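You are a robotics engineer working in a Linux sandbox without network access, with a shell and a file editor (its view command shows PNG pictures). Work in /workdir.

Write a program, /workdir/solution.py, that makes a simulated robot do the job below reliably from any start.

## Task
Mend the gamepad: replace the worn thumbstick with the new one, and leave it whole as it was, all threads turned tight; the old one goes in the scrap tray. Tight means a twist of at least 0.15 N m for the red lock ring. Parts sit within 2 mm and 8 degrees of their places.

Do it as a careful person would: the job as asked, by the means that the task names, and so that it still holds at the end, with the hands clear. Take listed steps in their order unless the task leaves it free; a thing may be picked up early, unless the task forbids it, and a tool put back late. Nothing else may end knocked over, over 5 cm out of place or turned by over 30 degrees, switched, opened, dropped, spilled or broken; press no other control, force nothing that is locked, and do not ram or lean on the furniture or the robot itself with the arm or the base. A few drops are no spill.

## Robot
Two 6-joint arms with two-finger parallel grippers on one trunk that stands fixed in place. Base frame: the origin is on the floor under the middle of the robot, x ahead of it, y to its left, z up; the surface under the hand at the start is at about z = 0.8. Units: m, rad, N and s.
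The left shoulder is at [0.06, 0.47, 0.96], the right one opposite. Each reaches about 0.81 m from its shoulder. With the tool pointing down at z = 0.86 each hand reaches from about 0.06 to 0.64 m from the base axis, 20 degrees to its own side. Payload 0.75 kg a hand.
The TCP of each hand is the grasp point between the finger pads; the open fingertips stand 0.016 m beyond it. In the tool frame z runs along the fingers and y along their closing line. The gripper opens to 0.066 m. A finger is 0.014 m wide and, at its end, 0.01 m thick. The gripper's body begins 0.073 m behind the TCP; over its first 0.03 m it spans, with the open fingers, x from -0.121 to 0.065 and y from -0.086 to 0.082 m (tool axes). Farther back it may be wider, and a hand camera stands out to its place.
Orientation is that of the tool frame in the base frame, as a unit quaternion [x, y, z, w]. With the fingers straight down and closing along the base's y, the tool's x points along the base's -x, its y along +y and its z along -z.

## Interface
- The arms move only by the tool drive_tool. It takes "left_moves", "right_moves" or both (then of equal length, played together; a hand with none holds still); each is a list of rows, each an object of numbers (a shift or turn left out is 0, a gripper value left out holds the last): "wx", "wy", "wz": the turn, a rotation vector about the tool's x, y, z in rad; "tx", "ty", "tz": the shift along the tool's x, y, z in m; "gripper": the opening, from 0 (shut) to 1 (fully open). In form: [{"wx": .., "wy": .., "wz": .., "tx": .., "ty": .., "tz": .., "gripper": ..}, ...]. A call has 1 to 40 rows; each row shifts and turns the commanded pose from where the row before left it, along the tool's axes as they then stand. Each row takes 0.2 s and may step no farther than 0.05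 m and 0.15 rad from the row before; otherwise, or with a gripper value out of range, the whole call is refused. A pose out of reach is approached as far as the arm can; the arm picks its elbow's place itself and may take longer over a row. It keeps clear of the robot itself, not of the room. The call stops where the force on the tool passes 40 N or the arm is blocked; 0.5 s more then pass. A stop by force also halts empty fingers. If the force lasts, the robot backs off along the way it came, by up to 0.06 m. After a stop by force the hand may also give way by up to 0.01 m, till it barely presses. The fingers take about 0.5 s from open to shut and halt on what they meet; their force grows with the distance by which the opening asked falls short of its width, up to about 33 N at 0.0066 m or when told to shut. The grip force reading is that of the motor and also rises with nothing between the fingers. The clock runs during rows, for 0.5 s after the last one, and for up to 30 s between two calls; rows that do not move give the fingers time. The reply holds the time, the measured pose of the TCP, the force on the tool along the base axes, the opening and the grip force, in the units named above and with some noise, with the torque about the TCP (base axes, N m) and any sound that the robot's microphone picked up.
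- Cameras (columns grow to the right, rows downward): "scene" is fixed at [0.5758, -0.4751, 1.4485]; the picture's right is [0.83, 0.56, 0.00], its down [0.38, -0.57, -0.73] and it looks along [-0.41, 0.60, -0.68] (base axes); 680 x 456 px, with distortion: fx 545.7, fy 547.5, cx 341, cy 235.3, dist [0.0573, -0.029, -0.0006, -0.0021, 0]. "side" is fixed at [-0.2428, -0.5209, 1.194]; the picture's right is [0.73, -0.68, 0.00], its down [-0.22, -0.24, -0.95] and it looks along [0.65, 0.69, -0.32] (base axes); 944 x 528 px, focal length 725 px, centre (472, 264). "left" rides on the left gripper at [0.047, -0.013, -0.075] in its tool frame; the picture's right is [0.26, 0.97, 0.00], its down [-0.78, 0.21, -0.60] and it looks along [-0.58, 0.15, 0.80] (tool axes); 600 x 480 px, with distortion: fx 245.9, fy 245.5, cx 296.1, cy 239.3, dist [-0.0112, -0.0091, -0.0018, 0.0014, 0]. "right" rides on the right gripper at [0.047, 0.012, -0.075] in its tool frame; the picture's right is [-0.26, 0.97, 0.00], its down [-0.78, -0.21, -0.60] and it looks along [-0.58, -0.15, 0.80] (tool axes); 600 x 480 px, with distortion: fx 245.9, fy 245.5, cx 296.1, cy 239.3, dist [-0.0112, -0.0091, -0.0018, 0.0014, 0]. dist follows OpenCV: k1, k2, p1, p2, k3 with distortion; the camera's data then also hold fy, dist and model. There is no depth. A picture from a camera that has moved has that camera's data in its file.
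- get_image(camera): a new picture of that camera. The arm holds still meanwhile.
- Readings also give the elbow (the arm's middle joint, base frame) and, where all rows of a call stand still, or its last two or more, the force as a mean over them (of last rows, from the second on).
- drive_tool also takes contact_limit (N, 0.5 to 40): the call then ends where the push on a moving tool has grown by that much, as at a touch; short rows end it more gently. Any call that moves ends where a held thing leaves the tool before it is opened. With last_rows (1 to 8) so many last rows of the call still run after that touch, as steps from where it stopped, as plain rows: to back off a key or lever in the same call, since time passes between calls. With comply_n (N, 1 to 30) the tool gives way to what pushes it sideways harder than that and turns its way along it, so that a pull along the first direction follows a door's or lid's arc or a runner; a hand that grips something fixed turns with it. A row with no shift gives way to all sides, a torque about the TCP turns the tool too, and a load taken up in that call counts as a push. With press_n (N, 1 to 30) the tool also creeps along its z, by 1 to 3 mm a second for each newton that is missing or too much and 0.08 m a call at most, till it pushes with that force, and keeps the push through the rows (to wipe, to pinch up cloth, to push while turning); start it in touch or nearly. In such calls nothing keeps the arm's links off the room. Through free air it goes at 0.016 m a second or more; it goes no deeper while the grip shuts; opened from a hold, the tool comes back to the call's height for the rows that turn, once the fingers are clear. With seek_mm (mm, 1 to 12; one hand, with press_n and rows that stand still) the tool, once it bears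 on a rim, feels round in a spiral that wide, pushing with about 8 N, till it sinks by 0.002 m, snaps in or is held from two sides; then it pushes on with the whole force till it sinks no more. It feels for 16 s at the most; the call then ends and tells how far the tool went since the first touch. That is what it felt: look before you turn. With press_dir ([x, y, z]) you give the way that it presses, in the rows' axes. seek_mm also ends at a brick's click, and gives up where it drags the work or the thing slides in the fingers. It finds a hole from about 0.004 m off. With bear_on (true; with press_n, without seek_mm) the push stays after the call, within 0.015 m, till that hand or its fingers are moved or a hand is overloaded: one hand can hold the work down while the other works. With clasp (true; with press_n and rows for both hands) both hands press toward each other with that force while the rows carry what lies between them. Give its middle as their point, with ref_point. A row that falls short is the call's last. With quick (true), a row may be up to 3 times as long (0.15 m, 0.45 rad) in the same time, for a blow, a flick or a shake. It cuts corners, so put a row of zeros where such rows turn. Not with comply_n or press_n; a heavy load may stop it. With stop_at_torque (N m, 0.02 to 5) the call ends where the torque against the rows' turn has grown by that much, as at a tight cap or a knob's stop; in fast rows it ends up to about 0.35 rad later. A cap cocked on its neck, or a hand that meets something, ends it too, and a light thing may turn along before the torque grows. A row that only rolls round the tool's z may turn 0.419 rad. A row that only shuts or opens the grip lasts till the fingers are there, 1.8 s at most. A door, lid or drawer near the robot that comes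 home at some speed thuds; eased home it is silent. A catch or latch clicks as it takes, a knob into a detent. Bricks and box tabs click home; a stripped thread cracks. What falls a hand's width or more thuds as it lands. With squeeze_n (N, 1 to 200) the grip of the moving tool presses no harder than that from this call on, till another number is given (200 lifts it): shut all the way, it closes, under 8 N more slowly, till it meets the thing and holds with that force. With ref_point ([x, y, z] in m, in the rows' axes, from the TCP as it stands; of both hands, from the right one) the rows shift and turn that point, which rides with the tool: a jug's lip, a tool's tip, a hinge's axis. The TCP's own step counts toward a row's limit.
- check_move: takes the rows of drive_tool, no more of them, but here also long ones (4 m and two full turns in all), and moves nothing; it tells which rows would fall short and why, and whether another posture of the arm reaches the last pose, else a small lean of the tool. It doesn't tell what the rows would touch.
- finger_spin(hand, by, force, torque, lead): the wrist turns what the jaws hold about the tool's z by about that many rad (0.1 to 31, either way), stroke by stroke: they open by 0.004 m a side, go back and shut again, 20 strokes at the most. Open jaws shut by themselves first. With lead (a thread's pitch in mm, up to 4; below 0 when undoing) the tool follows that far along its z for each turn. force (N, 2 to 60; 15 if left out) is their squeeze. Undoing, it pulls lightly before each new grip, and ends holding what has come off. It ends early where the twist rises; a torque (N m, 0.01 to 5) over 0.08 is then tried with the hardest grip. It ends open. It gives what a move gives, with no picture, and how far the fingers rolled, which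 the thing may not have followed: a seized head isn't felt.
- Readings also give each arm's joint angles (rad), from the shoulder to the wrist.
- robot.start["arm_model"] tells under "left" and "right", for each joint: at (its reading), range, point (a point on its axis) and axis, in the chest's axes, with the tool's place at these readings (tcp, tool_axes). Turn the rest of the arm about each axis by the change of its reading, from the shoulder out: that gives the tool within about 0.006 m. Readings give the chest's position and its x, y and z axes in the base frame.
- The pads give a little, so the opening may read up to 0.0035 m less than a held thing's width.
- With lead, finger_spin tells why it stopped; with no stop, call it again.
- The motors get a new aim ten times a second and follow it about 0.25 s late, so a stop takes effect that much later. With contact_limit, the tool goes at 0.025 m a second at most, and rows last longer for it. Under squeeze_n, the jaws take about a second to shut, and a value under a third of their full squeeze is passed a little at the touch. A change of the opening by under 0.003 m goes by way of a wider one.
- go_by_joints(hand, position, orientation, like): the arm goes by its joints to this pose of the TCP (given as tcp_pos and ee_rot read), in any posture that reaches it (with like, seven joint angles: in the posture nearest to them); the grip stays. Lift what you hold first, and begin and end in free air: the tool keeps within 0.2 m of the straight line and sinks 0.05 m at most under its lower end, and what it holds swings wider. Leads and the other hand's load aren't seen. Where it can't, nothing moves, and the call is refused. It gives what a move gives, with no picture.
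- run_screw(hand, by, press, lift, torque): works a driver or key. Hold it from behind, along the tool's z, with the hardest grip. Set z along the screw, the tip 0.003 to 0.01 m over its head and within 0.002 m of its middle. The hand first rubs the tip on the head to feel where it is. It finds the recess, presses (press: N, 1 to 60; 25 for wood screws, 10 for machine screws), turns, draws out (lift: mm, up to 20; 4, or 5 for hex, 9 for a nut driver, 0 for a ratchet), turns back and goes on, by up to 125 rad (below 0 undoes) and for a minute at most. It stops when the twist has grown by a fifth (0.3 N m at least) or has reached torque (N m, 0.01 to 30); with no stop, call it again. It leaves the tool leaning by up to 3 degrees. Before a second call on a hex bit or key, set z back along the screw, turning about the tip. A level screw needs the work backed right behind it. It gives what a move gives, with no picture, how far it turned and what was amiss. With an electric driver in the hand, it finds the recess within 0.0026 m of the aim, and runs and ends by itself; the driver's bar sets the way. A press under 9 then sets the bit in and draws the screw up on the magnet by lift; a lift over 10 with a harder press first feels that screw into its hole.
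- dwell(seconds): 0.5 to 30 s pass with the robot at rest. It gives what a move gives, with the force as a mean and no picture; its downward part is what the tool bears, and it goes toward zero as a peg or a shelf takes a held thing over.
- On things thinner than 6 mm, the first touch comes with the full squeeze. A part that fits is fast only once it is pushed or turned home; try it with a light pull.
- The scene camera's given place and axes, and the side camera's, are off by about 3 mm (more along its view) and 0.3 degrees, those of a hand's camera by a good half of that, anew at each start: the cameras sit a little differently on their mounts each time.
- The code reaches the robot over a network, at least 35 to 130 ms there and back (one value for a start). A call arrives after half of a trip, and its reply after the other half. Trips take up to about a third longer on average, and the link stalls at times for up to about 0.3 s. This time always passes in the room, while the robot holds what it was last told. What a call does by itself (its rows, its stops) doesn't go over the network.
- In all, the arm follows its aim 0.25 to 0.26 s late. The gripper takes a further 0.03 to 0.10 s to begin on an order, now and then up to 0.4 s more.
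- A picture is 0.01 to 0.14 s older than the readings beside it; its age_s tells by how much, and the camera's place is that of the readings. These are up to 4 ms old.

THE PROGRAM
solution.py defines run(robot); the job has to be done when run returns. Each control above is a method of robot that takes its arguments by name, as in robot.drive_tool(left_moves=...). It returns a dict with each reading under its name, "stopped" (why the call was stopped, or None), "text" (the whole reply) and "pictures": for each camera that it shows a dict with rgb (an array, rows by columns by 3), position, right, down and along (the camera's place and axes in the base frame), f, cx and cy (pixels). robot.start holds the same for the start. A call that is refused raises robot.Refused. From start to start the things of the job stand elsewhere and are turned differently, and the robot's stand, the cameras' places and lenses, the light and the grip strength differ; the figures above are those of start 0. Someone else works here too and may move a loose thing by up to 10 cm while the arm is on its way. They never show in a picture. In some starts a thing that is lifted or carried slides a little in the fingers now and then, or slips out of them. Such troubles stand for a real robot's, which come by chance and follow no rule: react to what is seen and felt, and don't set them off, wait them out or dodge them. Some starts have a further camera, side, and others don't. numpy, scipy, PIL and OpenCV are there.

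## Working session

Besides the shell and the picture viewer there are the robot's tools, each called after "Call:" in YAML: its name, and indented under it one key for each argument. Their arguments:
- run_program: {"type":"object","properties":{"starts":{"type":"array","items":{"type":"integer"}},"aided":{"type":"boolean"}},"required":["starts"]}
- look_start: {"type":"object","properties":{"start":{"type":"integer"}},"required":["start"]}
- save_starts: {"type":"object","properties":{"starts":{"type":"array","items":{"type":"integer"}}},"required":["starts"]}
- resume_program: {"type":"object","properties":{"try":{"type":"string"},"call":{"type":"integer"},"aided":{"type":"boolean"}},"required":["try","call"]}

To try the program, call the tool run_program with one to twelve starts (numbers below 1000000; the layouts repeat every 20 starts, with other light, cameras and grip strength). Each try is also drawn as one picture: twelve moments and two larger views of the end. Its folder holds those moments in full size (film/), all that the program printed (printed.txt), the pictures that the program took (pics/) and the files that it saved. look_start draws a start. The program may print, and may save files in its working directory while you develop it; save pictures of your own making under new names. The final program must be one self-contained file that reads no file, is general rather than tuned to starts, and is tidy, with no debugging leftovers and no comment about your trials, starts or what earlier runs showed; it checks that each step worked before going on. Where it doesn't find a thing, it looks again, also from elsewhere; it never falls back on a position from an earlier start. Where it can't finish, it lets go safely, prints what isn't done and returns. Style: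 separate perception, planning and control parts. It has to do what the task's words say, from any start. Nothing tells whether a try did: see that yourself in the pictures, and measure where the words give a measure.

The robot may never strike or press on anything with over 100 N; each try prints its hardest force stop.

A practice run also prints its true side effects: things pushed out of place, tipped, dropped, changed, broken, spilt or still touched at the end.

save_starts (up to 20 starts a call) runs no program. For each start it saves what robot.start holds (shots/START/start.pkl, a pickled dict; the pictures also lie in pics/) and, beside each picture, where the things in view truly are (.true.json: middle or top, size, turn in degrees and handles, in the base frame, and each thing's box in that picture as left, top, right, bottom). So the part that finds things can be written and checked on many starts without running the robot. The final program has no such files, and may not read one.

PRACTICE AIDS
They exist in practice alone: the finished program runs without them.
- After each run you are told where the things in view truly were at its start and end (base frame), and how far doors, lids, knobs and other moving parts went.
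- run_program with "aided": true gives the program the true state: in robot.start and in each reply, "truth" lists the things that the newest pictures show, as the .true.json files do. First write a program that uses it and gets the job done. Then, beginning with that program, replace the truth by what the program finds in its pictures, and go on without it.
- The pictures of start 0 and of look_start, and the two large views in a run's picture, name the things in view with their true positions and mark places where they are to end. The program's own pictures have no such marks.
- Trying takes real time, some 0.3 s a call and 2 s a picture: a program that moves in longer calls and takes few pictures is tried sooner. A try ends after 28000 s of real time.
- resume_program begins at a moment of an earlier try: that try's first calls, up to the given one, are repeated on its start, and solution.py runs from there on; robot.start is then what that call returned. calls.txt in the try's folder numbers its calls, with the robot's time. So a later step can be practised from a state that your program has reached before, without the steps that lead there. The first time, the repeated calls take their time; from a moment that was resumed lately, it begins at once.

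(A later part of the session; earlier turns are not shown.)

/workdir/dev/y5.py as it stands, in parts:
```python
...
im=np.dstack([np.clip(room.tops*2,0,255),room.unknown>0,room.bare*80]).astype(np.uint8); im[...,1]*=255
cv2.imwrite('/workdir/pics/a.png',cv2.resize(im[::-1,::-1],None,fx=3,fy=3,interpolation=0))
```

Call:
run_program:
  starts: [313,314,315,316,317,318,319,320,321,322,323,324]

```text
start 313: the program ran to its end; ended at 822 s after 618 calls; force stops 0; side effects: none; picture: runs/057_start313/film.png
truly, at the start (base frame, m): new thumbstick middle [0.376, 0.123, 0.82], turned 174.0 degrees; red lock ring middle [0.313, 0.021, 0.835], turned -90.0 degrees; black oval cover middle [0.313, -0.005, 0.837], turned -90.0 degrees; worn thumbstick middle [0.313, 0.021, 0.836], turned -90.0 degrees; pad scrap top [0.282, -0.253, 0.804], turned -90.0 degrees; white trackball middle [0.44, 0.081, 0.818], turned -87.0 degrees; white gamepad middle [0.317, -0.005, 0.826], turned -90.0 degrees; repair card middle [0.399, -0.228, 0.85], turned -84.0 degrees; spare part block middle [0.275, -0.157, 0.806], turned -90.0 degrees; blue parts tray middle [0.44, 0.081, 0.808], turned -87.0 degrees; scrap tray middle [0.282, -0.253, 0.811], turned -90.0 degrees; kitchen scale tare button middle [0.514, 0.235, 0.819], slid to -0.0 (shut 0.0, open 0.002); steel parts dish middle [0.55, -0.23, 0.821], turned -90.0 degrees; grey resin ball cup middle [0.62, 0.12, 0.806], turned -90.0 degrees; kitchen scale middle [0.6, 0.29, 0.809], turned -90.0 degrees; cell tester key middle [0.638, -0.008, 0.818], slid to -0.0 (shut 0.0, open 0.002)
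truly, at the end (base frame, m): new thumbstick middle [0.314, 0.022, 0.836], turned 89.0 degrees; red lock ring middle [0.314, 0.022, 0.835], turned 56.0 degrees; black oval cover middle [0.313, -0.004, 0.837], turned -91.0 degrees; worn thumbstick middle [0.283, -0.238, 0.814], turned 83.0 degrees; pad scrap top [0.282, -0.253, 0.804], turned -90.0 degrees; scrap tray middle [0.282, -0.253, 0.811], turned -90.0 degrees; repair card middle [0.399, -0.228, 0.85], turned -84.0 degrees; spare part block middle [0.275, -0.157, 0.806], turned -90.0 degrees; gamepad back shell middle [0.525, 0.537, 0.821], turned -90.0 degrees; kitchen scale tare button middle [0.514, 0.235, 0.819], slid to -0.0 (shut 0.0, open 0.002); steel parts dish middle [0.55, -0.23, 0.821], turned -90.0 degrees; white trackball middle [0.44, 0.081, 0.818], turned -87.0 degrees
truly, parts that move: kitchen scale tare button slides from 0 (shut) to 2 (open) mm: -0 at the start, -0 to -0 on the way, -0 at the end; cell tester key slides from 0 (shut) to 2 (open) mm: -0 at the start, -0 to -0 on the way, -0 at the end; left rear paddle slides from 0 (shut) to 1 (open) mm: -0 at the start, -0 to -0 on the way, -0 at the end; sprung contact slides from 0 (shut) to 5 (open) mm: -0 at the start, -0 to -0 on the way, -0 at the end; top drawer slides from 0 (shut) to 315 (open) mm: 0 at the start, 0 to 0 on the way, 0 at the end
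The gamepad is mended.

start 314: the program ran to its end; ended at 727 s after 571 calls; force stops 0; side effects: none; picture: runs/057_start314/film.png
truly, at the start (base frame, m): new thumbstick middle [0.267, 0.079, 0.82], turned 32.0 degrees; red lock ring middle [0.363, 0.221, 0.835], turned -90.0 degrees; black oval cover middle [0.363, 0.195, 0.837], turned -90.0 degrees; worn thumbstick middle [0.363, 0.221, 0.836], turned -90.0 degrees; pad scrap top [0.332, -0.053, 0.804], turned -90.0 degrees; spare part block middle [0.325, 0.043, 0.806], turned -90.0 degrees; scrap tray middle [0.332, -0.053, 0.811], turned -90.0 degrees; repair card middle [0.452, -0.012, 0.85], turned -91.0 degrees; white gamepad middle [0.367, 0.195, 0.826], turned -90.0 degrees; white trackball middle [0.383, 0.401, 0.818], turned -115.0 degrees; blue parts tray middle [0.383, 0.401, 0.808], turned -115.0 degrees; steel parts dish middle [0.6, -0.03, 0.821], turned -90.0 degrees; kitchen scale tare button middle [0.564, 0.435, 0.819], slid to -0.0 (shut 0.0, open 0.002)
truly, at the end (base frame, m): new thumbstick middle [0.363, 0.221, 0.836], turned 89.0 degrees; red lock ring middle [0.363, 0.221, 0.835], turned -167.0 degrees; black oval cover middle [0.362, 0.195, 0.837], turned -92.0 degrees; worn thumbstick middle [0.334, -0.055, 0.824], turned -86.0 degrees; pad scrap top [0.332, -0.054, 0.804], turned -90.0 degrees; white trackball middle [0.383, 0.401, 0.818], turned -115.0 degrees; blue parts tray middle [0.383, 0.401, 0.808], turned -115.0 degrees; white gamepad middle [0.366, 0.195, 0.826], turned -92.0 degrees; kitchen scale tare button middle [0.564, 0.435, 0.819], slid to -0.0 (shut 0.0, open 0.002); scrap tray middle [0.332, -0.054, 0.811], turned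 -90.0 degrees; spare part block middle [0.325, 0.043, 0.806], turned -90.0 degrees
truly, parts that move: kitchen scale tare button slides from 0 (shut) to 2 (open) mm: -0 at the start, -0 to -0 on the way, -0 at the end; cell tester key slides from 0 (shut) to 2 (open) mm: -0 at the start, -0 to -0 on the way, -0 at the end; top drawer slides from 0 (shut) to 315 (open) mm: 0 at the start, 0 to 0 on the way, 0 at the end; second drawer slides from 0 (shut) to 315 (open) mm: 0 at the start, 0 to 0 on the way, 0 at the end; sprung contact slides from 0 (shut) to 5 (open) mm: -0 at the start, -0 to -0 on the way, -0 at the end
The gamepad is mended.

start 315: the program ran to its end; ended at 878 s after 662 calls; force stops 0; side effects: none; picture: runs/057_start315/film.png
truly, at the start (base frame, m): new thumbstick middle [0.424, 0.042, 0.82], turned 56.0 degrees; red lock ring middle [0.313, 0.121, 0.835], turned -90.0 degrees; black oval cover middle [0.313, 0.095, 0.837], turned -90.0 degrees; worn thumbstick middle [0.313, 0.121, 0.836], turned -90.0 degrees; pad scrap top [0.282, -0.153, 0.804], turned -90.0 degrees; spare part block middle [0.275, -0.057, 0.806], turned -90.0 degrees; scrap tray middle [0.282, -0.153, 0.811], turned -90.0 degrees; repair card middle [0.402, -0.125, 0.85], turned -91.0 degrees; white gamepad middle [0.317, 0.095, 0.826], turned -90.0 degrees; white trackball middle [0.39, 0.24, 0.818], turned -108.0 degrees; blue parts tray middle [0.39, 0.24, 0.808], turned -108.0 degrees; steel parts dish middle [0.55, -0.13, 0.821], turned -90.0 degrees; kitchen scale tare button middle [0.514, 0.335, 0.819], slid to -0.0 (shut 0.0, open 0.002)
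truly, at the end (base frame, m): new thumbstick middle [0.312, 0.122, 0.836], turned -88.0 degrees; red lock ring middle [0.312, 0.122, 0.835], turned -167.0 degrees; black oval cover middle [0.312, 0.096, 0.837], turned -90.0 degrees; worn thumbstick middle [0.269, -0.14, 0.814], turned 121.0 degrees; pad scrap top [0.282, -0.153, 0.804], turned -90.0 degrees; white trackball middle [0.39, 0.24, 0.818], turned -108.0 degrees; blue parts tray middle [0.39, 0.24, 0.808], turned -108.0 degrees; scrap tray middle [0.282, -0.153, 0.811], turned -90.0 degrees; kitchen scale tare button middle [0.514, 0.335, 0.819], slid to -0.0 (shut 0.0, open 0.002); repair card middle [0.402, -0.125, 0.85], turned -91.0 degrees; white gamepad middle [0.316, 0.096, 0.826], turned -90.0 degrees; spare part block middle [0.275, -0.057, 0.806], turned -90.0 degrees; kitchen scale middle [0.6, 0.39, 0.809], turned -90.0 degrees; gamepad back shell middle [0.525, 0.637, 0.821], turned -90.0 degrees
truly, parts that move: kitchen scale tare button slides from 0 (shut) to 2 (open) mm: -0 at the start, -0 to -0 on the way, -0 at the end; cell tester key slides from 0 (shut) to 2 (open) mm: -0 at the start, -0 to -0 on the way, -0 at the end; sprung contact slides from 0 (shut) to 5 (open) mm: -0 at the start, -0 to -0 on the way, -0 at the end
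plug in new stick: the fingers shut to 28 mm on the new thumbstick, not to 20
press cover on: the cover is not seen where it was
The gamepad is mended.

start 316: the program ran to its end; ended at 849 s after 618 calls; force stops 0; side effects: none; picture: runs/057_start316/film.png
truly, at the start (base frame, m): new thumbstick middle [0.361, -0.042, 0.81], turned -23.0 degrees; red lock ring middle [0.413, 0.171, 0.835], turned -90.0 degrees; black oval cover middle [0.413, 0.145, 0.837], turned -90.0 degrees; worn thumbstick middle [0.413, 0.171, 0.836], turned -90.0 degrees; pad scrap top [0.382, -0.105, 0.804], turned -89.0 degrees; scrap tray middle [0.382, -0.105, 0.811], turned -89.0 degrees; white gamepad middle [0.417, 0.145, 0.826], turned -90.0 degrees; spare part block middle [0.391, -0.003, 0.806], turned -111.0 degrees; repair card middle [0.499, -0.065, 0.85], turned -89.0 degrees; white trackball middle [0.541, 0.245, 0.818], turned -119.0 degrees; blue parts tray middle [0.541, 0.245, 0.808], turned -119.0 degrees; kitchen scale tare button middle [0.614, 0.385, 0.819], slid to -0.0 (shut 0.0, open 0.002); steel parts dish middle [0.65, -0.08, 0.821], turned -90.0 degrees; grey resin ball cup middle [0.72, 0.27, 0.806], turned -90.0 degrees; cell tester key middle [0.738, 0.142, 0.818], slid to -0.0 (shut 0.0, open 0.002)
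truly, at the end (base frame, m): new thumbstick middle [0.412, 0.172, 0.836], turned 88.0 degrees; red lock ring middle [0.412, 0.172, 0.835], turned 130.0 degrees; black oval cover middle [0.413, 0.146, 0.837], turned -90.0 degrees; worn thumbstick middle [0.384, -0.105, 0.824], turned -90.0 degrees; pad scrap top [0.383, -0.106, 0.804], turned -89.0 degrees; white gamepad middle [0.417, 0.146, 0.826], turned -90.0 degrees; scrap tray middle [0.383, -0.106, 0.811], turned -89.0 degrees; white trackball middle [0.541, 0.245, 0.818], turned -119.0 degrees; blue parts tray middle [0.541, 0.245, 0.808], turned -119.0 degrees; kitchen scale tare button middle [0.614, 0.385, 0.819], slid to -0.0 (shut 0.0, open 0.002)
truly, parts that move: kitchen scale tare button slides from 0 (shut) to 2 (open) mm: -0 at the start, -0 to -0 on the way, -0 at the end; cell tester key slides from 0 (shut) to 2 (open) mm: -0 at the start, -0 to -0 on the way, -0 at the end; sprung contact slides from 0 (shut) to 5 (open) mm: -0 at the start, -0 to -0 on the way, -0 at the end; left rear paddle slides from 0 (shut) to 1 (open) mm: -0 at the start, -0 to -0 on the way, -0 at the end; curing time dial turns from 0 (shut) to 180 (open) degrees: 0 at the start, 0 to 0 on the way, 0 at the end
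plug in new stick: no hand can take the new thumbstick to its place
The gamepad is mended.

start 317: the program ran to its end; ended at 768 s after 583 calls; force stops 0; side effects: none; picture: runs/057_start317/film.png
truly, at the start (base frame, m): new thumbstick middle [0.415, -0.062, 0.82], turned 47.0 degrees; red lock ring middle [0.313, 0.021, 0.835], turned -90.0 degrees; black oval cover middle [0.313, -0.005, 0.837], turned -90.0 degrees; worn thumbstick middle [0.313, 0.021, 0.836], turned -90.0 degrees; pad scrap top [0.282, -0.253, 0.804], turned -90.0 degrees; repair card middle [0.404, -0.214, 0.85], turned -93.0 degrees; white trackball middle [0.353, 0.219, 0.818], turned -110.0 degrees; white gamepad middle [0.317, -0.005, 0.826], turned -90.0 degrees; blue parts tray middle [0.353, 0.219, 0.808], turned -110.0 degrees; steel parts dish middle [0.55, -0.23, 0.821], turned -90.0 degrees; scrap tray middle [0.282, -0.253, 0.811], turned -90.0 degrees; spare part block middle [0.275, -0.157, 0.806], turned -90.0 degrees; kitchen scale tare button middle [0.514, 0.235, 0.819], slid to -0.0 (shut 0.0, open 0.002); lab beaker middle [0.71, -0.245, 0.847], turned -90.0 degrees; white battery cell middle [0.629, -0.1, 0.807], turned -90.0 degrees; grey resin ball cup middle [0.62, 0.12, 0.806], turned -90.0 degrees
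truly, at the end (base frame, m): new thumbstick middle [0.314, 0.021, 0.836], turned 86.0 degrees; red lock ring middle [0.314, 0.021, 0.835], turned -123.0 degrees; black oval cover middle [0.313, -0.005, 0.837], turned -92.0 degrees; worn thumbstick middle [0.284, -0.241, 0.814], turned 98.0 degrees; pad scrap top [0.283, -0.252, 0.804], turned -90.0 degrees; scrap tray middle [0.283, -0.252, 0.811], turned -90.0 degrees; white trackball middle [0.353, 0.219, 0.818], turned -110.0 degrees; blue parts tray middle [0.353, 0.219, 0.808], turned -110.0 degrees; repair card middle [0.404, -0.214, 0.85], turned -93.0 degrees; spare part block middle [0.275, -0.157, 0.806], turned -90.0 degrees; kitchen scale tare button middle [0.514, 0.235, 0.819], slid to -0.0 (shut 0.0, open 0.002); gamepad back shell middle [0.525, 0.537, 0.821], turned -90.0 degrees; left rear paddle middle [0.525, 0.577, 0.83], slid to -0.0 (shut 0.0, open 0.001); steel parts dish middle [0.55, -0.23, 0.821], turned -90.0 degrees
truly, parts that move: kitchen scale tare button slides from 0 (shut) to 2 (open) mm: -0 at the start, -0 to -0 on the way, -0 at the end; left rear paddle slides from 0 (shut) to 1 (open) mm: -0 at the start, -0 to -0 on the way, -0 at the end; cell tester key slides from 0 (shut) to 2 (open) mm: -0 at the start, -0 to -0 on the way, -0 at the end; sprung contact slides from 0 (shut) to 5 (open) mm: -0 at the start, -0 to -0 on the way, -0 at the end
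The gamepad is mended.

start 318: the program ran to its end; ended at 766 s after 593 calls; force stops 0; side effects: none; picture: runs/057_start318/film.png
truly, at the start (base frame, m): new thumbstick middle [0.284, -0.041, 0.82], turned -73.0 degrees; red lock ring middle [0.363, 0.071, 0.835], turned -90.0 degrees; black oval cover middle [0.363, 0.045, 0.837], turned -90.0 degrees; worn thumbstick middle [0.363, 0.071, 0.836], turned -90.0 degrees; pad scrap top [0.332, -0.203, 0.804], turned -90.0 degrees; white trackball middle [0.457, 0.212, 0.818], turned -94.0 degrees; blue parts tray middle [0.457, 0.212, 0.808], turned -94.0 degrees; white gamepad middle [0.367, 0.045, 0.826], turned -90.0 degrees; spare part block middle [0.325, -0.107, 0.806], turned -90.0 degrees; kitchen scale tare button middle [0.564, 0.285, 0.819], slid to -0.0 (shut 0.0, open 0.002); scrap tray middle [0.332, -0.203, 0.811], turned -90.0 degrees; repair card middle [0.445, -0.176, 0.85], turned -90.0 degrees; grey resin ball cup middle [0.67, 0.17, 0.806], turned -90.0 degrees; kitchen scale middle [0.65, 0.34, 0.809], turned -90.0 degrees; cell tester key middle [0.688, 0.042, 0.818], slid to -0.0 (shut 0.0, open 0.002); sprung contact middle [0.719, 0.095, 0.824], slid to -0.0 (shut 0.0, open 0.005)
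truly, at the end (base frame, m): new thumbstick middle [0.363, 0.072, 0.836], turned -93.0 degrees; red lock ring middle [0.363, 0.072, 0.835], turned 135.0 degrees; black oval cover middle [0.362, 0.046, 0.837], turned -91.0 degrees; worn thumbstick middle [0.32, -0.191, 0.814], turned 119.0 degrees; pad scrap top [0.332, -0.202, 0.804], turned -90.0 degrees; scrap tray middle [0.332, -0.202, 0.811], turned -90.0 degrees; white trackball middle [0.457, 0.212, 0.818], turned -94.0 degrees; blue parts tray middle [0.457, 0.212, 0.808], turned -94.0 degrees; repair card middle [0.445, -0.176, 0.85], turned -90.0 degrees; spare part block middle [0.325, -0.107, 0.806], turned -90.0 degrees; kitchen scale tare button middle [0.564, 0.285, 0.819], slid to -0.0 (shut 0.0, open 0.002); right rear paddle middle [0.575, 0.547, 0.83], slid to -0.0 (shut 0.0, open 0.001); white gamepad middle [0.366, 0.045, 0.826], turned -91.0 degrees
truly, parts that move: kitchen scale tare button slides from 0 (shut) to 2 (open) mm: -0 at the start, -0 to -0 on the way, -0 at the end; cell tester key slides from 0 (shut) to 2 (open) mm: -0 at the start, -0 to -0 on the way, -0 at the end; sprung contact slides from 0 (shut) to 5 (open) mm: -0 at the start, -0 to -0 on the way, -0 at the end; right rear paddle slides from 0 (shut) to 1 (open) mm: -0 at the start, -0 to -0 on the way, -0 at the end; top drawer slides from 0 (shut) to 315 (open) mm: 0 at the start, 0 to 0 on the way, 0 at the end; second drawer slides from 0 (shut) to 315 (open) mm: 0 at the start, 0 to 0 on the way, 0 at the end
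The gamepad is mended.

start 319: the program ran to its end; ended at 845 s after 652 calls; force stops 0; side effects: none; picture: runs/057_start319/film.png
truly, at the start (base frame, m): new thumbstick middle [0.271, -0.006, 0.816], turned -167.0 degrees; red lock ring middle [0.313, 0.121, 0.835], turned -90.0 degrees; black oval cover middle [0.313, 0.095, 0.837], turned -90.0 degrees; worn thumbstick middle [0.313, 0.121, 0.836], turned -90.0 degrees; pad scrap top [0.282, -0.153, 0.804], turned -90.0 degrees; spare part block middle [0.261, -0.048, 0.806], turned -95.0 degrees; repair card middle [0.404, -0.127, 0.85], turned -93.0 degrees; white gamepad middle [0.317, 0.095, 0.826], turned -90.0 degrees; scrap tray middle [0.282, -0.153, 0.811], turned -90.0 degrees; white trackball middle [0.444, 0.209, 0.818], turned -96.0 degrees; blue parts tray middle [0.444, 0.209, 0.808], turned -96.0 degrees; kitchen scale tare button middle [0.514, 0.335, 0.819], slid to -0.0 (shut 0.0, open 0.002); steel parts dish middle [0.55, -0.13, 0.821], turned -90.0 degrees; grey resin ball cup middle [0.62, 0.22, 0.806], turned -90.0 degrees; cell tester key middle [0.638, 0.092, 0.818], slid to -0.0 (shut 0.0, open 0.002)
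truly, at the end (base frame, m): new thumbstick middle [0.313, 0.122, 0.836], turned -89.0 degrees; red lock ring middle [0.313, 0.122, 0.835], turned -177.0 degrees; black oval cover middle [0.312, 0.096, 0.837], turned -91.0 degrees; worn thumbstick middle [0.271, -0.142, 0.814], turned 118.0 degrees; pad scrap top [0.282, -0.152, 0.804], turned -90.0 degrees; scrap tray middle [0.282, -0.152, 0.811], turned -90.0 degrees; white trackball middle [0.444, 0.209, 0.818], turned -96.0 degrees; kitchen scale tare button middle [0.514, 0.335, 0.819], slid to -0.0 (shut 0.0, open 0.002); blue parts tray middle [0.444, 0.209, 0.808], turned -96.0 degrees; white gamepad middle [0.316, 0.095, 0.826], turned -91.0 degrees; repair card middle [0.404, -0.127, 0.85], turned -93.0 degrees; spare part block middle [0.261, -0.049, 0.806], turned -95.0 degrees; kitchen scale middle [0.6, 0.39, 0.809], turned -90.0 degrees; gamepad back shell middle [0.525, 0.637, 0.821], turned -90.0 degrees
truly, parts that move: kitchen scale tare button slides from 0 (shut) to 2 (open) mm: -0 at the start, -0 to -0 on the way, -0 at the end; cell tester key slides from 0 (shut) to 2 (open) mm: -0 at the start, -0 to -0 on the way, -0 at the end; sprung contact slides from 0 (shut) to 5 (open) mm: -0 at the start, -0 to -0 on the way, -0 at the end
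plug in new stick: the new thumbstick is not seen where it was
plug in new stick: no hand can take the new thumbstick to its place
The gamepad is mended.

start 320: the program ran to its end; ended at 813 s after 622 calls; force stops 0; side effects: none; picture: runs/057_start320/film.png
truly, at the start (base frame, m): new thumbstick middle [0.384, 0.216, 0.82], turned 3.0 degrees; red lock ring middle [0.363, 0.121, 0.835], turned -90.0 degrees; black oval cover middle [0.363, 0.095, 0.837], turned -90.0 degrees; worn thumbstick middle [0.363, 0.121, 0.836], turned -90.0 degrees; pad scrap top [0.332, -0.153, 0.804], turned -90.0 degrees; spare part block middle [0.325, -0.057, 0.806], turned -90.0 degrees; white trackball middle [0.47, 0.285, 0.818], turned -114.0 degrees; white gamepad middle [0.367, 0.095, 0.826], turned -90.0 degrees; blue parts tray middle [0.47, 0.285, 0.808], turned -114.0 degrees; scrap tray middle [0.332, -0.153, 0.811], turned -90.0 degrees; repair card middle [0.444, -0.117, 0.85], turned -97.0 degrees; kitchen scale tare button middle [0.564, 0.335, 0.819], slid to -0.0 (shut 0.0, open 0.002); grey resin ball cup middle [0.67, 0.22, 0.806], turned -90.0 degrees; kitchen scale middle [0.65, 0.39, 0.809], turned -90.0 degrees; steel parts dish middle [0.6, -0.13, 0.821], turned -90.0 degrees; cell tester key middle [0.688, 0.092, 0.818], slid to -0.0 (shut 0.0, open 0.002)
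truly, at the end (base frame, m): new thumbstick middle [0.363, 0.122, 0.836], turned -89.0 degrees; red lock ring middle [0.363, 0.122, 0.835], turned 114.0 degrees; black oval cover middle [0.363, 0.096, 0.837], turned -91.0 degrees; worn thumbstick middle [0.335, -0.138, 0.814], turned 92.0 degrees; pad scrap top [0.332, -0.153, 0.804], turned -90.0 degrees; scrap tray middle [0.332, -0.153, 0.811], turned -90.0 degrees; white trackball middle [0.47, 0.285, 0.818], turned -114.0 degrees; blue parts tray middle [0.47, 0.285, 0.808], turned -114.0 degrees; repair card middle [0.444, -0.117, 0.85], turned -97.0 degrees; white gamepad middle [0.367, 0.095, 0.826], turned -91.0 degrees; kitchen scale tare button middle [0.564, 0.335, 0.819], slid to -0.0 (shut 0.0, open 0.002); spare part block middle [0.325, -0.057, 0.806], turned -90.0 degrees
truly, parts that move: kitchen scale tare button slides from 0 (shut) to 2 (open) mm: -0 at the start, -0 to -0 on the way, -0 at the end; cell tester key slides from 0 (shut) to 2 (open) mm: -0 at the start, -0 to -0 on the way, -0 at the end; sprung contact slides from 0 (shut) to 5 (open) mm: -0 at the start, -0 to -0 on the way, -0 at the end; top drawer slides from 0 (shut) to 315 (open) mm: 0 at the start, 0 to 0 on the way, 0 at the end
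The gamepad is mended.

start 321: the program ran to its end; ended at 792 s after 601 calls; force stops 0; side effects: none; picture: runs/057_start321/film.png
truly, at the start (base frame, m): new thumbstick middle [0.22, -0.003, 0.82], turned -125.0 degrees; red lock ring middle [0.313, 0.121, 0.835], turned -90.0 degrees; black oval cover middle [0.313, 0.095, 0.837], turned -90.0 degrees; worn thumbstick middle [0.313, 0.121, 0.836], turned -90.0 degrees; pad scrap top [0.282, -0.153, 0.804], turned -90.0 degrees; spare part block middle [0.275, -0.057, 0.806], turned -90.0 degrees; repair card middle [0.404, -0.109, 0.85], turned -84.0 degrees; scrap tray middle [0.282, -0.153, 0.811], turned -90.0 degrees; white gamepad middle [0.317, 0.095, 0.826], turned -90.0 degrees; white trackball middle [0.333, 0.306, 0.818], turned -95.0 degrees; blue parts tray middle [0.333, 0.306, 0.808], turned -95.0 degrees; kitchen scale tare button middle [0.514, 0.335, 0.819], slid to -0.0 (shut 0.0, open 0.002); steel parts dish middle [0.55, -0.13, 0.821], turned -90.0 degrees; grey resin ball cup middle [0.62, 0.22, 0.806], turned -90.0 degrees; cell tester key middle [0.638, 0.092, 0.818], slid to -0.0 (shut 0.0, open 0.002)
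truly, at the end (base frame, m): new thumbstick middle [0.313, 0.122, 0.836], turned 93.0 degrees; red lock ring middle [0.313, 0.122, 0.835], turned 162.0 degrees; black oval cover middle [0.313, 0.096, 0.837], turned -90.0 degrees; worn thumbstick middle [0.272, -0.137, 0.814], turned 117.0 degrees; pad scrap top [0.283, -0.152, 0.804], turned -90.0 degrees; white trackball middle [0.333, 0.306, 0.818], turned -95.0 degrees; blue parts tray middle [0.333, 0.306, 0.808], turned -95.0 degrees; scrap tray middle [0.283, -0.152, 0.811], turned -90.0 degrees; kitchen scale tare button middle [0.514, 0.335, 0.819], slid to -0.0 (shut 0.0, open 0.002); white gamepad middle [0.317, 0.096, 0.826], turned -90.0 degrees; repair card middle [0.404, -0.109, 0.85], turned -84.0 degrees; spare part block middle [0.275, -0.057, 0.806], turned -90.0 degrees; kitchen scale middle [0.6, 0.39, 0.809], turned -90.0 degrees; gamepad back shell middle [0.525, 0.637, 0.821], turned -90.0 degrees
truly, parts that move: kitchen scale tare button slides from 0 (shut) to 2 (open) mm: -0 at the start, -0 to -0 on the way, -0 at the end; cell tester key slides from 0 (shut) to 2 (open) mm: -0 at the start, -0 to -0 on the way, -0 at the end; sprung contact slides from 0 (shut) to 5 (open) mm: -0 at the start, -0 to -0 on the way, -0 at the end
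The gamepad is mended.

start 322: the program ran to its end; ended at 812 s after 613 calls; force stops 0; side effects: none; picture: runs/057_start322/film.png
truly, at the start (base frame, m): new thumbstick middle [0.326, -0.065, 0.81], turned 124.0 degrees; red lock ring middle [0.313, 0.121, 0.835], turned -90.0 degrees; black oval cover middle [0.313, 0.095, 0.837], turned -90.0 degrees; worn thumbstick middle [0.313, 0.121, 0.836], turned -90.0 degrees; pad scrap top [0.282, -0.153, 0.804], turned -90.0 degrees; spare part block middle [0.275, -0.057, 0.806], turned -90.0 degrees; repair card middle [0.396, -0.115, 0.85], turned -92.0 degrees; scrap tray middle [0.282, -0.153, 0.811], turned -90.0 degrees; white gamepad middle [0.317, 0.095, 0.826], turned -90.0 degrees; white trackball middle [0.346, 0.311, 0.818], turned -64.0 degrees; blue parts tray middle [0.346, 0.311, 0.808], turned -64.0 degrees; steel parts dish middle [0.55, -0.13, 0.821], turned -90.0 degrees; kitchen scale tare button middle [0.514, 0.335, 0.819], slid to -0.0 (shut 0.0, open 0.002); grey resin ball cup middle [0.62, 0.22, 0.806], turned -90.0 degrees; cell tester key middle [0.638, 0.092, 0.818], slid to -0.0 (shut 0.0, open 0.002); white battery cell middle [0.629, 0.0, 0.807], turned -90.0 degrees
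truly, at the end (base frame, m): new thumbstick middle [0.312, 0.122, 0.836], turned -90.0 degrees; red lock ring middle [0.312, 0.122, 0.835], turned -115.0 degrees; black oval cover middle [0.312, 0.096, 0.837], turned -90.0 degrees; worn thumbstick middle [0.271, -0.141, 0.814], turned 115.0 degrees; pad scrap top [0.282, -0.152, 0.804], turned -90.0 degrees; white trackball middle [0.346, 0.311, 0.818], turned -64.0 degrees; blue parts tray middle [0.346, 0.311, 0.808], turned -64.0 degrees; scrap tray middle [0.282, -0.152, 0.811], turned -90.0 degrees; kitchen scale tare button middle [0.514, 0.335, 0.819], slid to -0.0 (shut 0.0, open 0.002); repair card middle [0.396, -0.115, 0.85], turned -92.0 degrees; white gamepad middle [0.316, 0.096, 0.826], turned -90.0 degrees; spare part block middle [0.275, -0.057, 0.806], turned -90.0 degrees; kitchen scale middle [0.6, 0.39, 0.809], turned -90.0 degrees; gamepad back shell middle [0.525, 0.637, 0.821], turned -90.0 degrees
truly, parts that move: kitchen scale tare button slides from 0 (shut) to 2 (open) mm: -0 at the start, -0 to -0 on the way, -0 at the end; cell tester key slides from 0 (shut) to 2 (open) mm: -0 at the start, -0 to -0 on the way, -0 at the end; sprung contact slides from 0 (shut) to 5 (open) mm: -0 at the start, -0 to -0 on the way, -0 at the end
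plug in new stick: no hand can take the new thumbstick to its place
The gamepad is mended.

start 323: the program ran to its end; ended at 839 s after 644 calls; force stops 0; side effects: none; picture: runs/057_start323/film.png
truly, at the start (base frame, m): new thumbstick middle [0.387, 0.081, 0.82], turned 93.0 degrees; red lock ring middle [0.413, 0.221, 0.835], turned -90.0 degrees; black oval cover middle [0.413, 0.195, 0.837], turned -90.0 degrees; worn thumbstick middle [0.413, 0.221, 0.836], turned -90.0 degrees; pad scrap top [0.382, -0.053, 0.804], turned -90.0 degrees; spare part block middle [0.375, 0.043, 0.806], turned -90.0 degrees; scrap tray middle [0.382, -0.053, 0.811], turned -90.0 degrees; repair card middle [0.499, -0.013, 0.85], turned -92.0 degrees; white gamepad middle [0.417, 0.195, 0.826], turned -90.0 degrees; white trackball middle [0.52, 0.374, 0.818], turned -118.0 degrees; steel parts dish middle [0.65, -0.03, 0.821], turned -90.0 degrees; blue parts tray middle [0.52, 0.374, 0.808], turned -118.0 degrees
truly, at the end (base frame, m): new thumbstick middle [0.412, 0.222, 0.836], turned 90.0 degrees; red lock ring middle [0.412, 0.222, 0.835], turned 161.0 degrees; black oval cover middle [0.412, 0.196, 0.837], turned -88.0 degrees; worn thumbstick middle [0.386, -0.069, 0.814], turned 80.0 degrees; pad scrap top [0.383, -0.058, 0.804], turned -90.0 degrees; white gamepad middle [0.416, 0.196, 0.826], turned -88.0 degrees; white trackball middle [0.52, 0.374, 0.818], turned -118.0 degrees; blue parts tray middle [0.52, 0.374, 0.808], turned -118.0 degrees; kitchen scale tare button middle [0.614, 0.435, 0.819], slid to -0.0 (shut 0.0, open 0.002)
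truly, parts that move: kitchen scale tare button slides from 0 (shut) to 2 (open) mm: -0 at the start, -0 to -0 on the way, -0 at the end; cell tester key slides from 0 (shut) to 2 (open) mm: -0 at the start, -0 to -0 on the way, -0 at the end; sprung contact slides from 0 (shut) to 5 (open) mm: -0 at the start, -0 to -0 on the way, -0 at the end; top drawer slides from 0 (shut) to 315 (open) mm: 0 at the start, 0 to 0 on the way, 0 at the end
plug in new stick: the fingers shut to 28 mm on the new thumbstick, not to 20
plug in new stick: the fingers shut to 28 mm on the new thumbstick, not to 20
The gamepad is mended.

start 324: the program ran to its end; ended at 859 s after 645 calls; force stops 0; side effects: none; picture: runs/057_start324/film.png
truly, at the start (base frame, m): new thumbstick middle [0.342, -0.071, 0.82], turned -45.0 degrees; red lock ring middle [0.413, 0.071, 0.835], turned -90.0 degrees; black oval cover middle [0.413, 0.045, 0.837], turned -90.0 degrees; worn thumbstick middle [0.413, 0.071, 0.836], turned -90.0 degrees; pad scrap top [0.382, -0.203, 0.804], turned -90.0 degrees; spare part block middle [0.375, -0.107, 0.806], turned -90.0 degrees; white gamepad middle [0.417, 0.045, 0.826], turned -90.0 degrees; scrap tray middle [0.382, -0.203, 0.811], turned -90.0 degrees; repair card middle [0.504, -0.16, 0.85], turned -90.0 degrees; white trackball middle [0.497, 0.199, 0.818], turned -89.0 degrees; blue parts tray middle [0.497, 0.199, 0.808], turned -89.0 degrees; steel parts dish middle [0.65, -0.18, 0.821], turned -90.0 degrees; kitchen scale tare button middle [0.614, 0.285, 0.819], slid to -0.0 (shut 0.0, open 0.002); grey resin ball cup middle [0.72, 0.17, 0.806], turned -90.0 degrees
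truly, at the end (base frame, m): new thumbstick middle [0.413, 0.072, 0.836], turned -92.0 degrees; red lock ring middle [0.413, 0.072, 0.835], turned -99.0 degrees; black oval cover middle [0.413, 0.046, 0.837], turned -91.0 degrees; worn thumbstick middle [0.377, -0.19, 0.814], turned 113.0 degrees; pad scrap top [0.383, -0.203, 0.804], turned -90.0 degrees; scrap tray middle [0.383, -0.203, 0.811], turned -90.0 degrees; spare part block middle [0.375, -0.107, 0.806], turned -90.0 degrees; white trackball middle [0.497, 0.199, 0.818], turned -89.0 degrees; blue parts tray middle [0.497, 0.199, 0.808], turned -89.0 degrees; repair card middle [0.504, -0.16, 0.85], turned -90.0 degrees
truly, parts that move: kitchen scale tare button slides from 0 (shut) to 2 (open) mm: -0 at the start, -0 to -0 on the way, -0 at the end; cell tester key slides from 0 (shut) to 2 (open) mm: -0 at the start, -0 to -0 on the way, -0 at the end; sprung contact slides from 0 (shut) to 5 (open) mm: -0 at the start, -0 to -0 on the way, -0 at the end; top drawer slides from 0 (shut) to 315 (open) mm: 0 at the start, 0 to 0 on the way, 0 at the end; second drawer slides from 0 (shut) to 315 (open) mm: 0 at the start, 0 to 0 on the way, 0 at the end; curing box start key slides from 0 (shut) to 2 (open) mm: -0 at the start, -0 to -0 on the way, -0 at the end
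The gamepad is mended.
```

```bash
cd /workdir; cmp solution.py dev/final_057.py && echo same; cat dev/tile.py; for s in 315 319 323; do ls runs/057_start$s/pics/*.png | wc -l; done; python - <<'EOF'
import cv2,numpy as np,glob
T=[]
for s in range(313,325):
    f=sorted(glob.glob(f'/workdir/runs/057_start{s}/film/*.png'))
    im=cv2.imread(f'/workdir/runs/057_start{s}/film.png'); h,w=im.shape[:2]
    T.append(cv2.putText(cv2.resize(im[600:,:w//2],(480,300)),str(s),(30,25),0,0.8,(0,0,255),2))
cv2.imwrite('/workdir/pics/a.png',np.vstack([np.hstack(T[i:i+4]) for i in range(0,12,4)]))
print(f)
EOF
```

```text
same
import cv2,numpy as np,glob,sys
# tile.py run out name1 name2 ... : tiles pictures of a final run
run,out,*ns=sys.argv[1:]
def get(n):
    f=glob.glob(f'/workdir/runs/{run}/pics/{int(n):03d}_*.png')[0]
    return cv2.putText((255*(cv2.resize(cv2.imread(f),(500,400))/255.)**0.75).astype(np.uint8).copy(),f.split('/')[-1][:-4],(5,25),0,0.8,(0,0,255),2)
ims=[get(n) for n in ns]
c=2 if len(ims) in(2,4) else min(3,len(ims))
while len(ims)%c: ims.append(ims[0]*0)
cv2.imwrite(f'/workdir/pics/{out}.png',np.vstack([np.hstack(ims[i:i+c]) for i in range(0,len(ims),c)]))
102
105
98
['/workdir/runs/057_start324/film/00_0s.png', '/workdir/runs/057_start324/film/01_27s.png', '/workdir/runs/057_start324/film/02_87s.png', '/workdir/runs/057_start324/film/03_111s.png', '/workdir/runs/057_start324/film/04_145s.png', '/workdir/runs/057_start324/film/05_206s.png', '/workdir/runs/057_start324/film/06_260s.png', '/workdir/runs/057_start324/film/07_381s.png', '/workdir/runs/057_start324/film/08_472s.png', '/workdir/runs/057_start324/film/09_582s.png', '/workdir/runs/057_start324/film/10_800s.png', '/workdir/runs/057_start324/film/11_859s.png']
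```

View /workdir/pics/a.png

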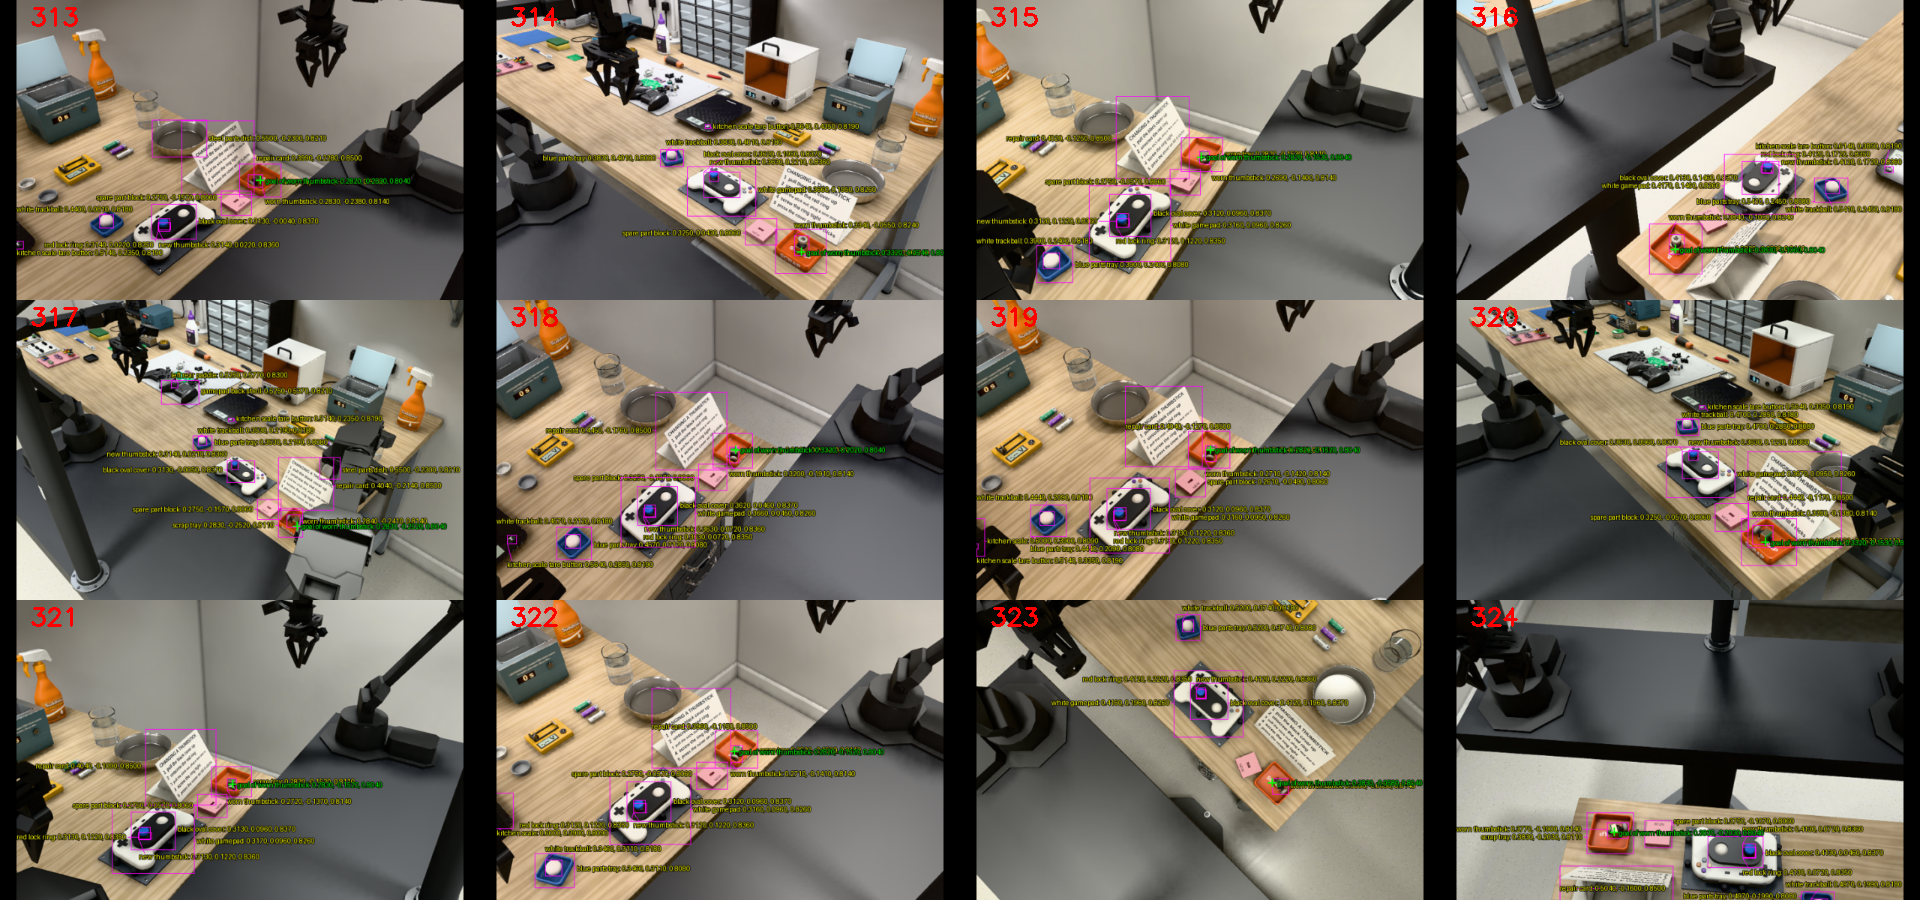

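```bash
cd /workdir; grep -l "fingers shut to" runs/0[45]*/printed.txt | while read f; do echo $f $(grep -c "fingers shut to" $f) $(grep "fingers shut to" $f | head -1 | cut -c1-90); done; python - <<'EOF'
import cv2,numpy as np,glob
T=[]
for s,r in ((323,range(44,60)),):
  for n in r:
    f=glob.glob(f'/workdir/runs/057_start{s}/pics/{n:03d}_*.png')[0]
    T.append(cv2.putText((255*(cv2.resize(cv2.imread(f)[60:360,110:510],(400,300))/255.)**0.75).astype(np.uint8).copy(),f.split('/')[-1][:-4],(5,25),0,0.8,(0,0,255),2))
cv2.imwrite('/workdir/pics/a.png',np.vstack([np.hstack(T[i:i+4]) for i in range(0,len(T),4)]))
EOF
```

```text
runs/040_start143/printed.txt 1 screw ring tight: the fingers shut to 18 mm on the lock ring, not to 45
runs/040_start159/printed.txt 1 screw ring tight: the fingers shut to 18 mm on the lock ring, not to 45
runs/040_start169/printed.txt 1 screw ring tight: the fingers shut to 18 mm on the lock ring, not to 45
runs/044_start223/printed.txt 1 plug in new stick: the fingers shut to 28 mm on the new thumbstick, not to 20
runs/052_start306/printed.txt 1 scrap worn stick: the fingers shut to 24 mm on the worn thumbstick, not to 20
runs/052_start311/printed.txt 1 screw ring tight: the fingers shut to 4 mm on the lock ring, not to 14
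runs/057_start315/printed.txt 1 plug in new stick: the fingers shut to 28 mm on the new thumbstick, not to 20
runs/057_start323/printed.txt 2 plug in new stick: the fingers shut to 28 mm on the new thumbstick, not to 20Traceback (most recent call last):
  File "<stdin>", line 5, in <module>
IndexError: list index out of range
```

View /workdir/pics/a.png

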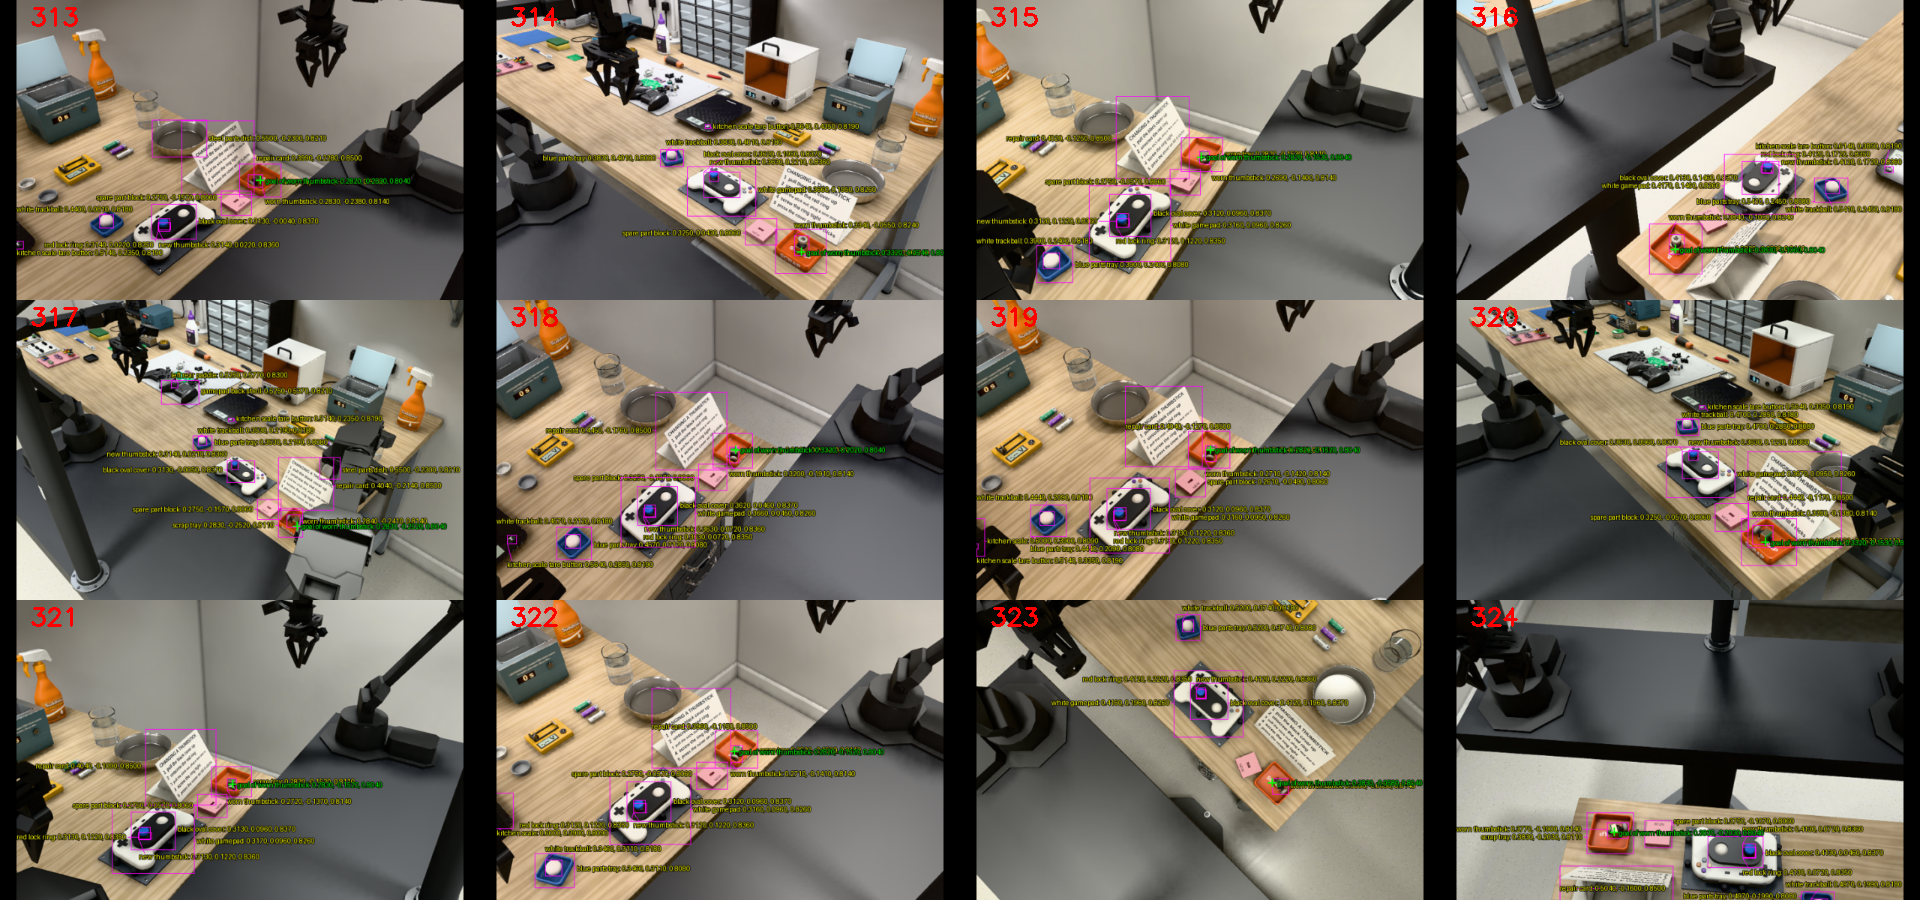

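```bash
cd /workdir; ls runs/057_start323/pics/*.png | xargs -n1 basename | tr '\n' ' ' | cut -c1-400; cat > /tmp/t.py <<'EOF'
import cv2,numpy as np,glob,sys
s,a,b=map(int,sys.argv[1:4]); T=[]
for f in sorted(glob.glob(f'/workdir/runs/057_start{s}/pics/*.png'))[a:b]:
    T.append(cv2.putText((255*(cv2.resize(cv2.imread(f)[60:360,110:510],(400,300))/255.)**0.75).astype(np.uint8).copy(),f.split('/')[-1][:-4],(5,25),0,0.8,(0,0,255),2))
cv2.imwrite('/workdir/pics/b.png',np.vstack([np.hstack(T[i:i+4]) for i in range(0,len(T),4)]))
EOF
python /tmp/t.py 323 44 60
```

```text
000_left.png 000_right.png 000_scene.png 000_side.png 006_right.png 009_right.png 011_right.png 014_right.png 018_left.png 021_left.png 024_left.png 026_left.png 031_right.png 052_left.png 055_left.png 070_left.png 093_left.png 101_left.png 103_left.png 105_left.png 116_left.png 121_left.png 128_left.png 132_left.png 146_left.png 154_left.png 163_left.png 172_left.png 181_left.png 190_left.png 198
```

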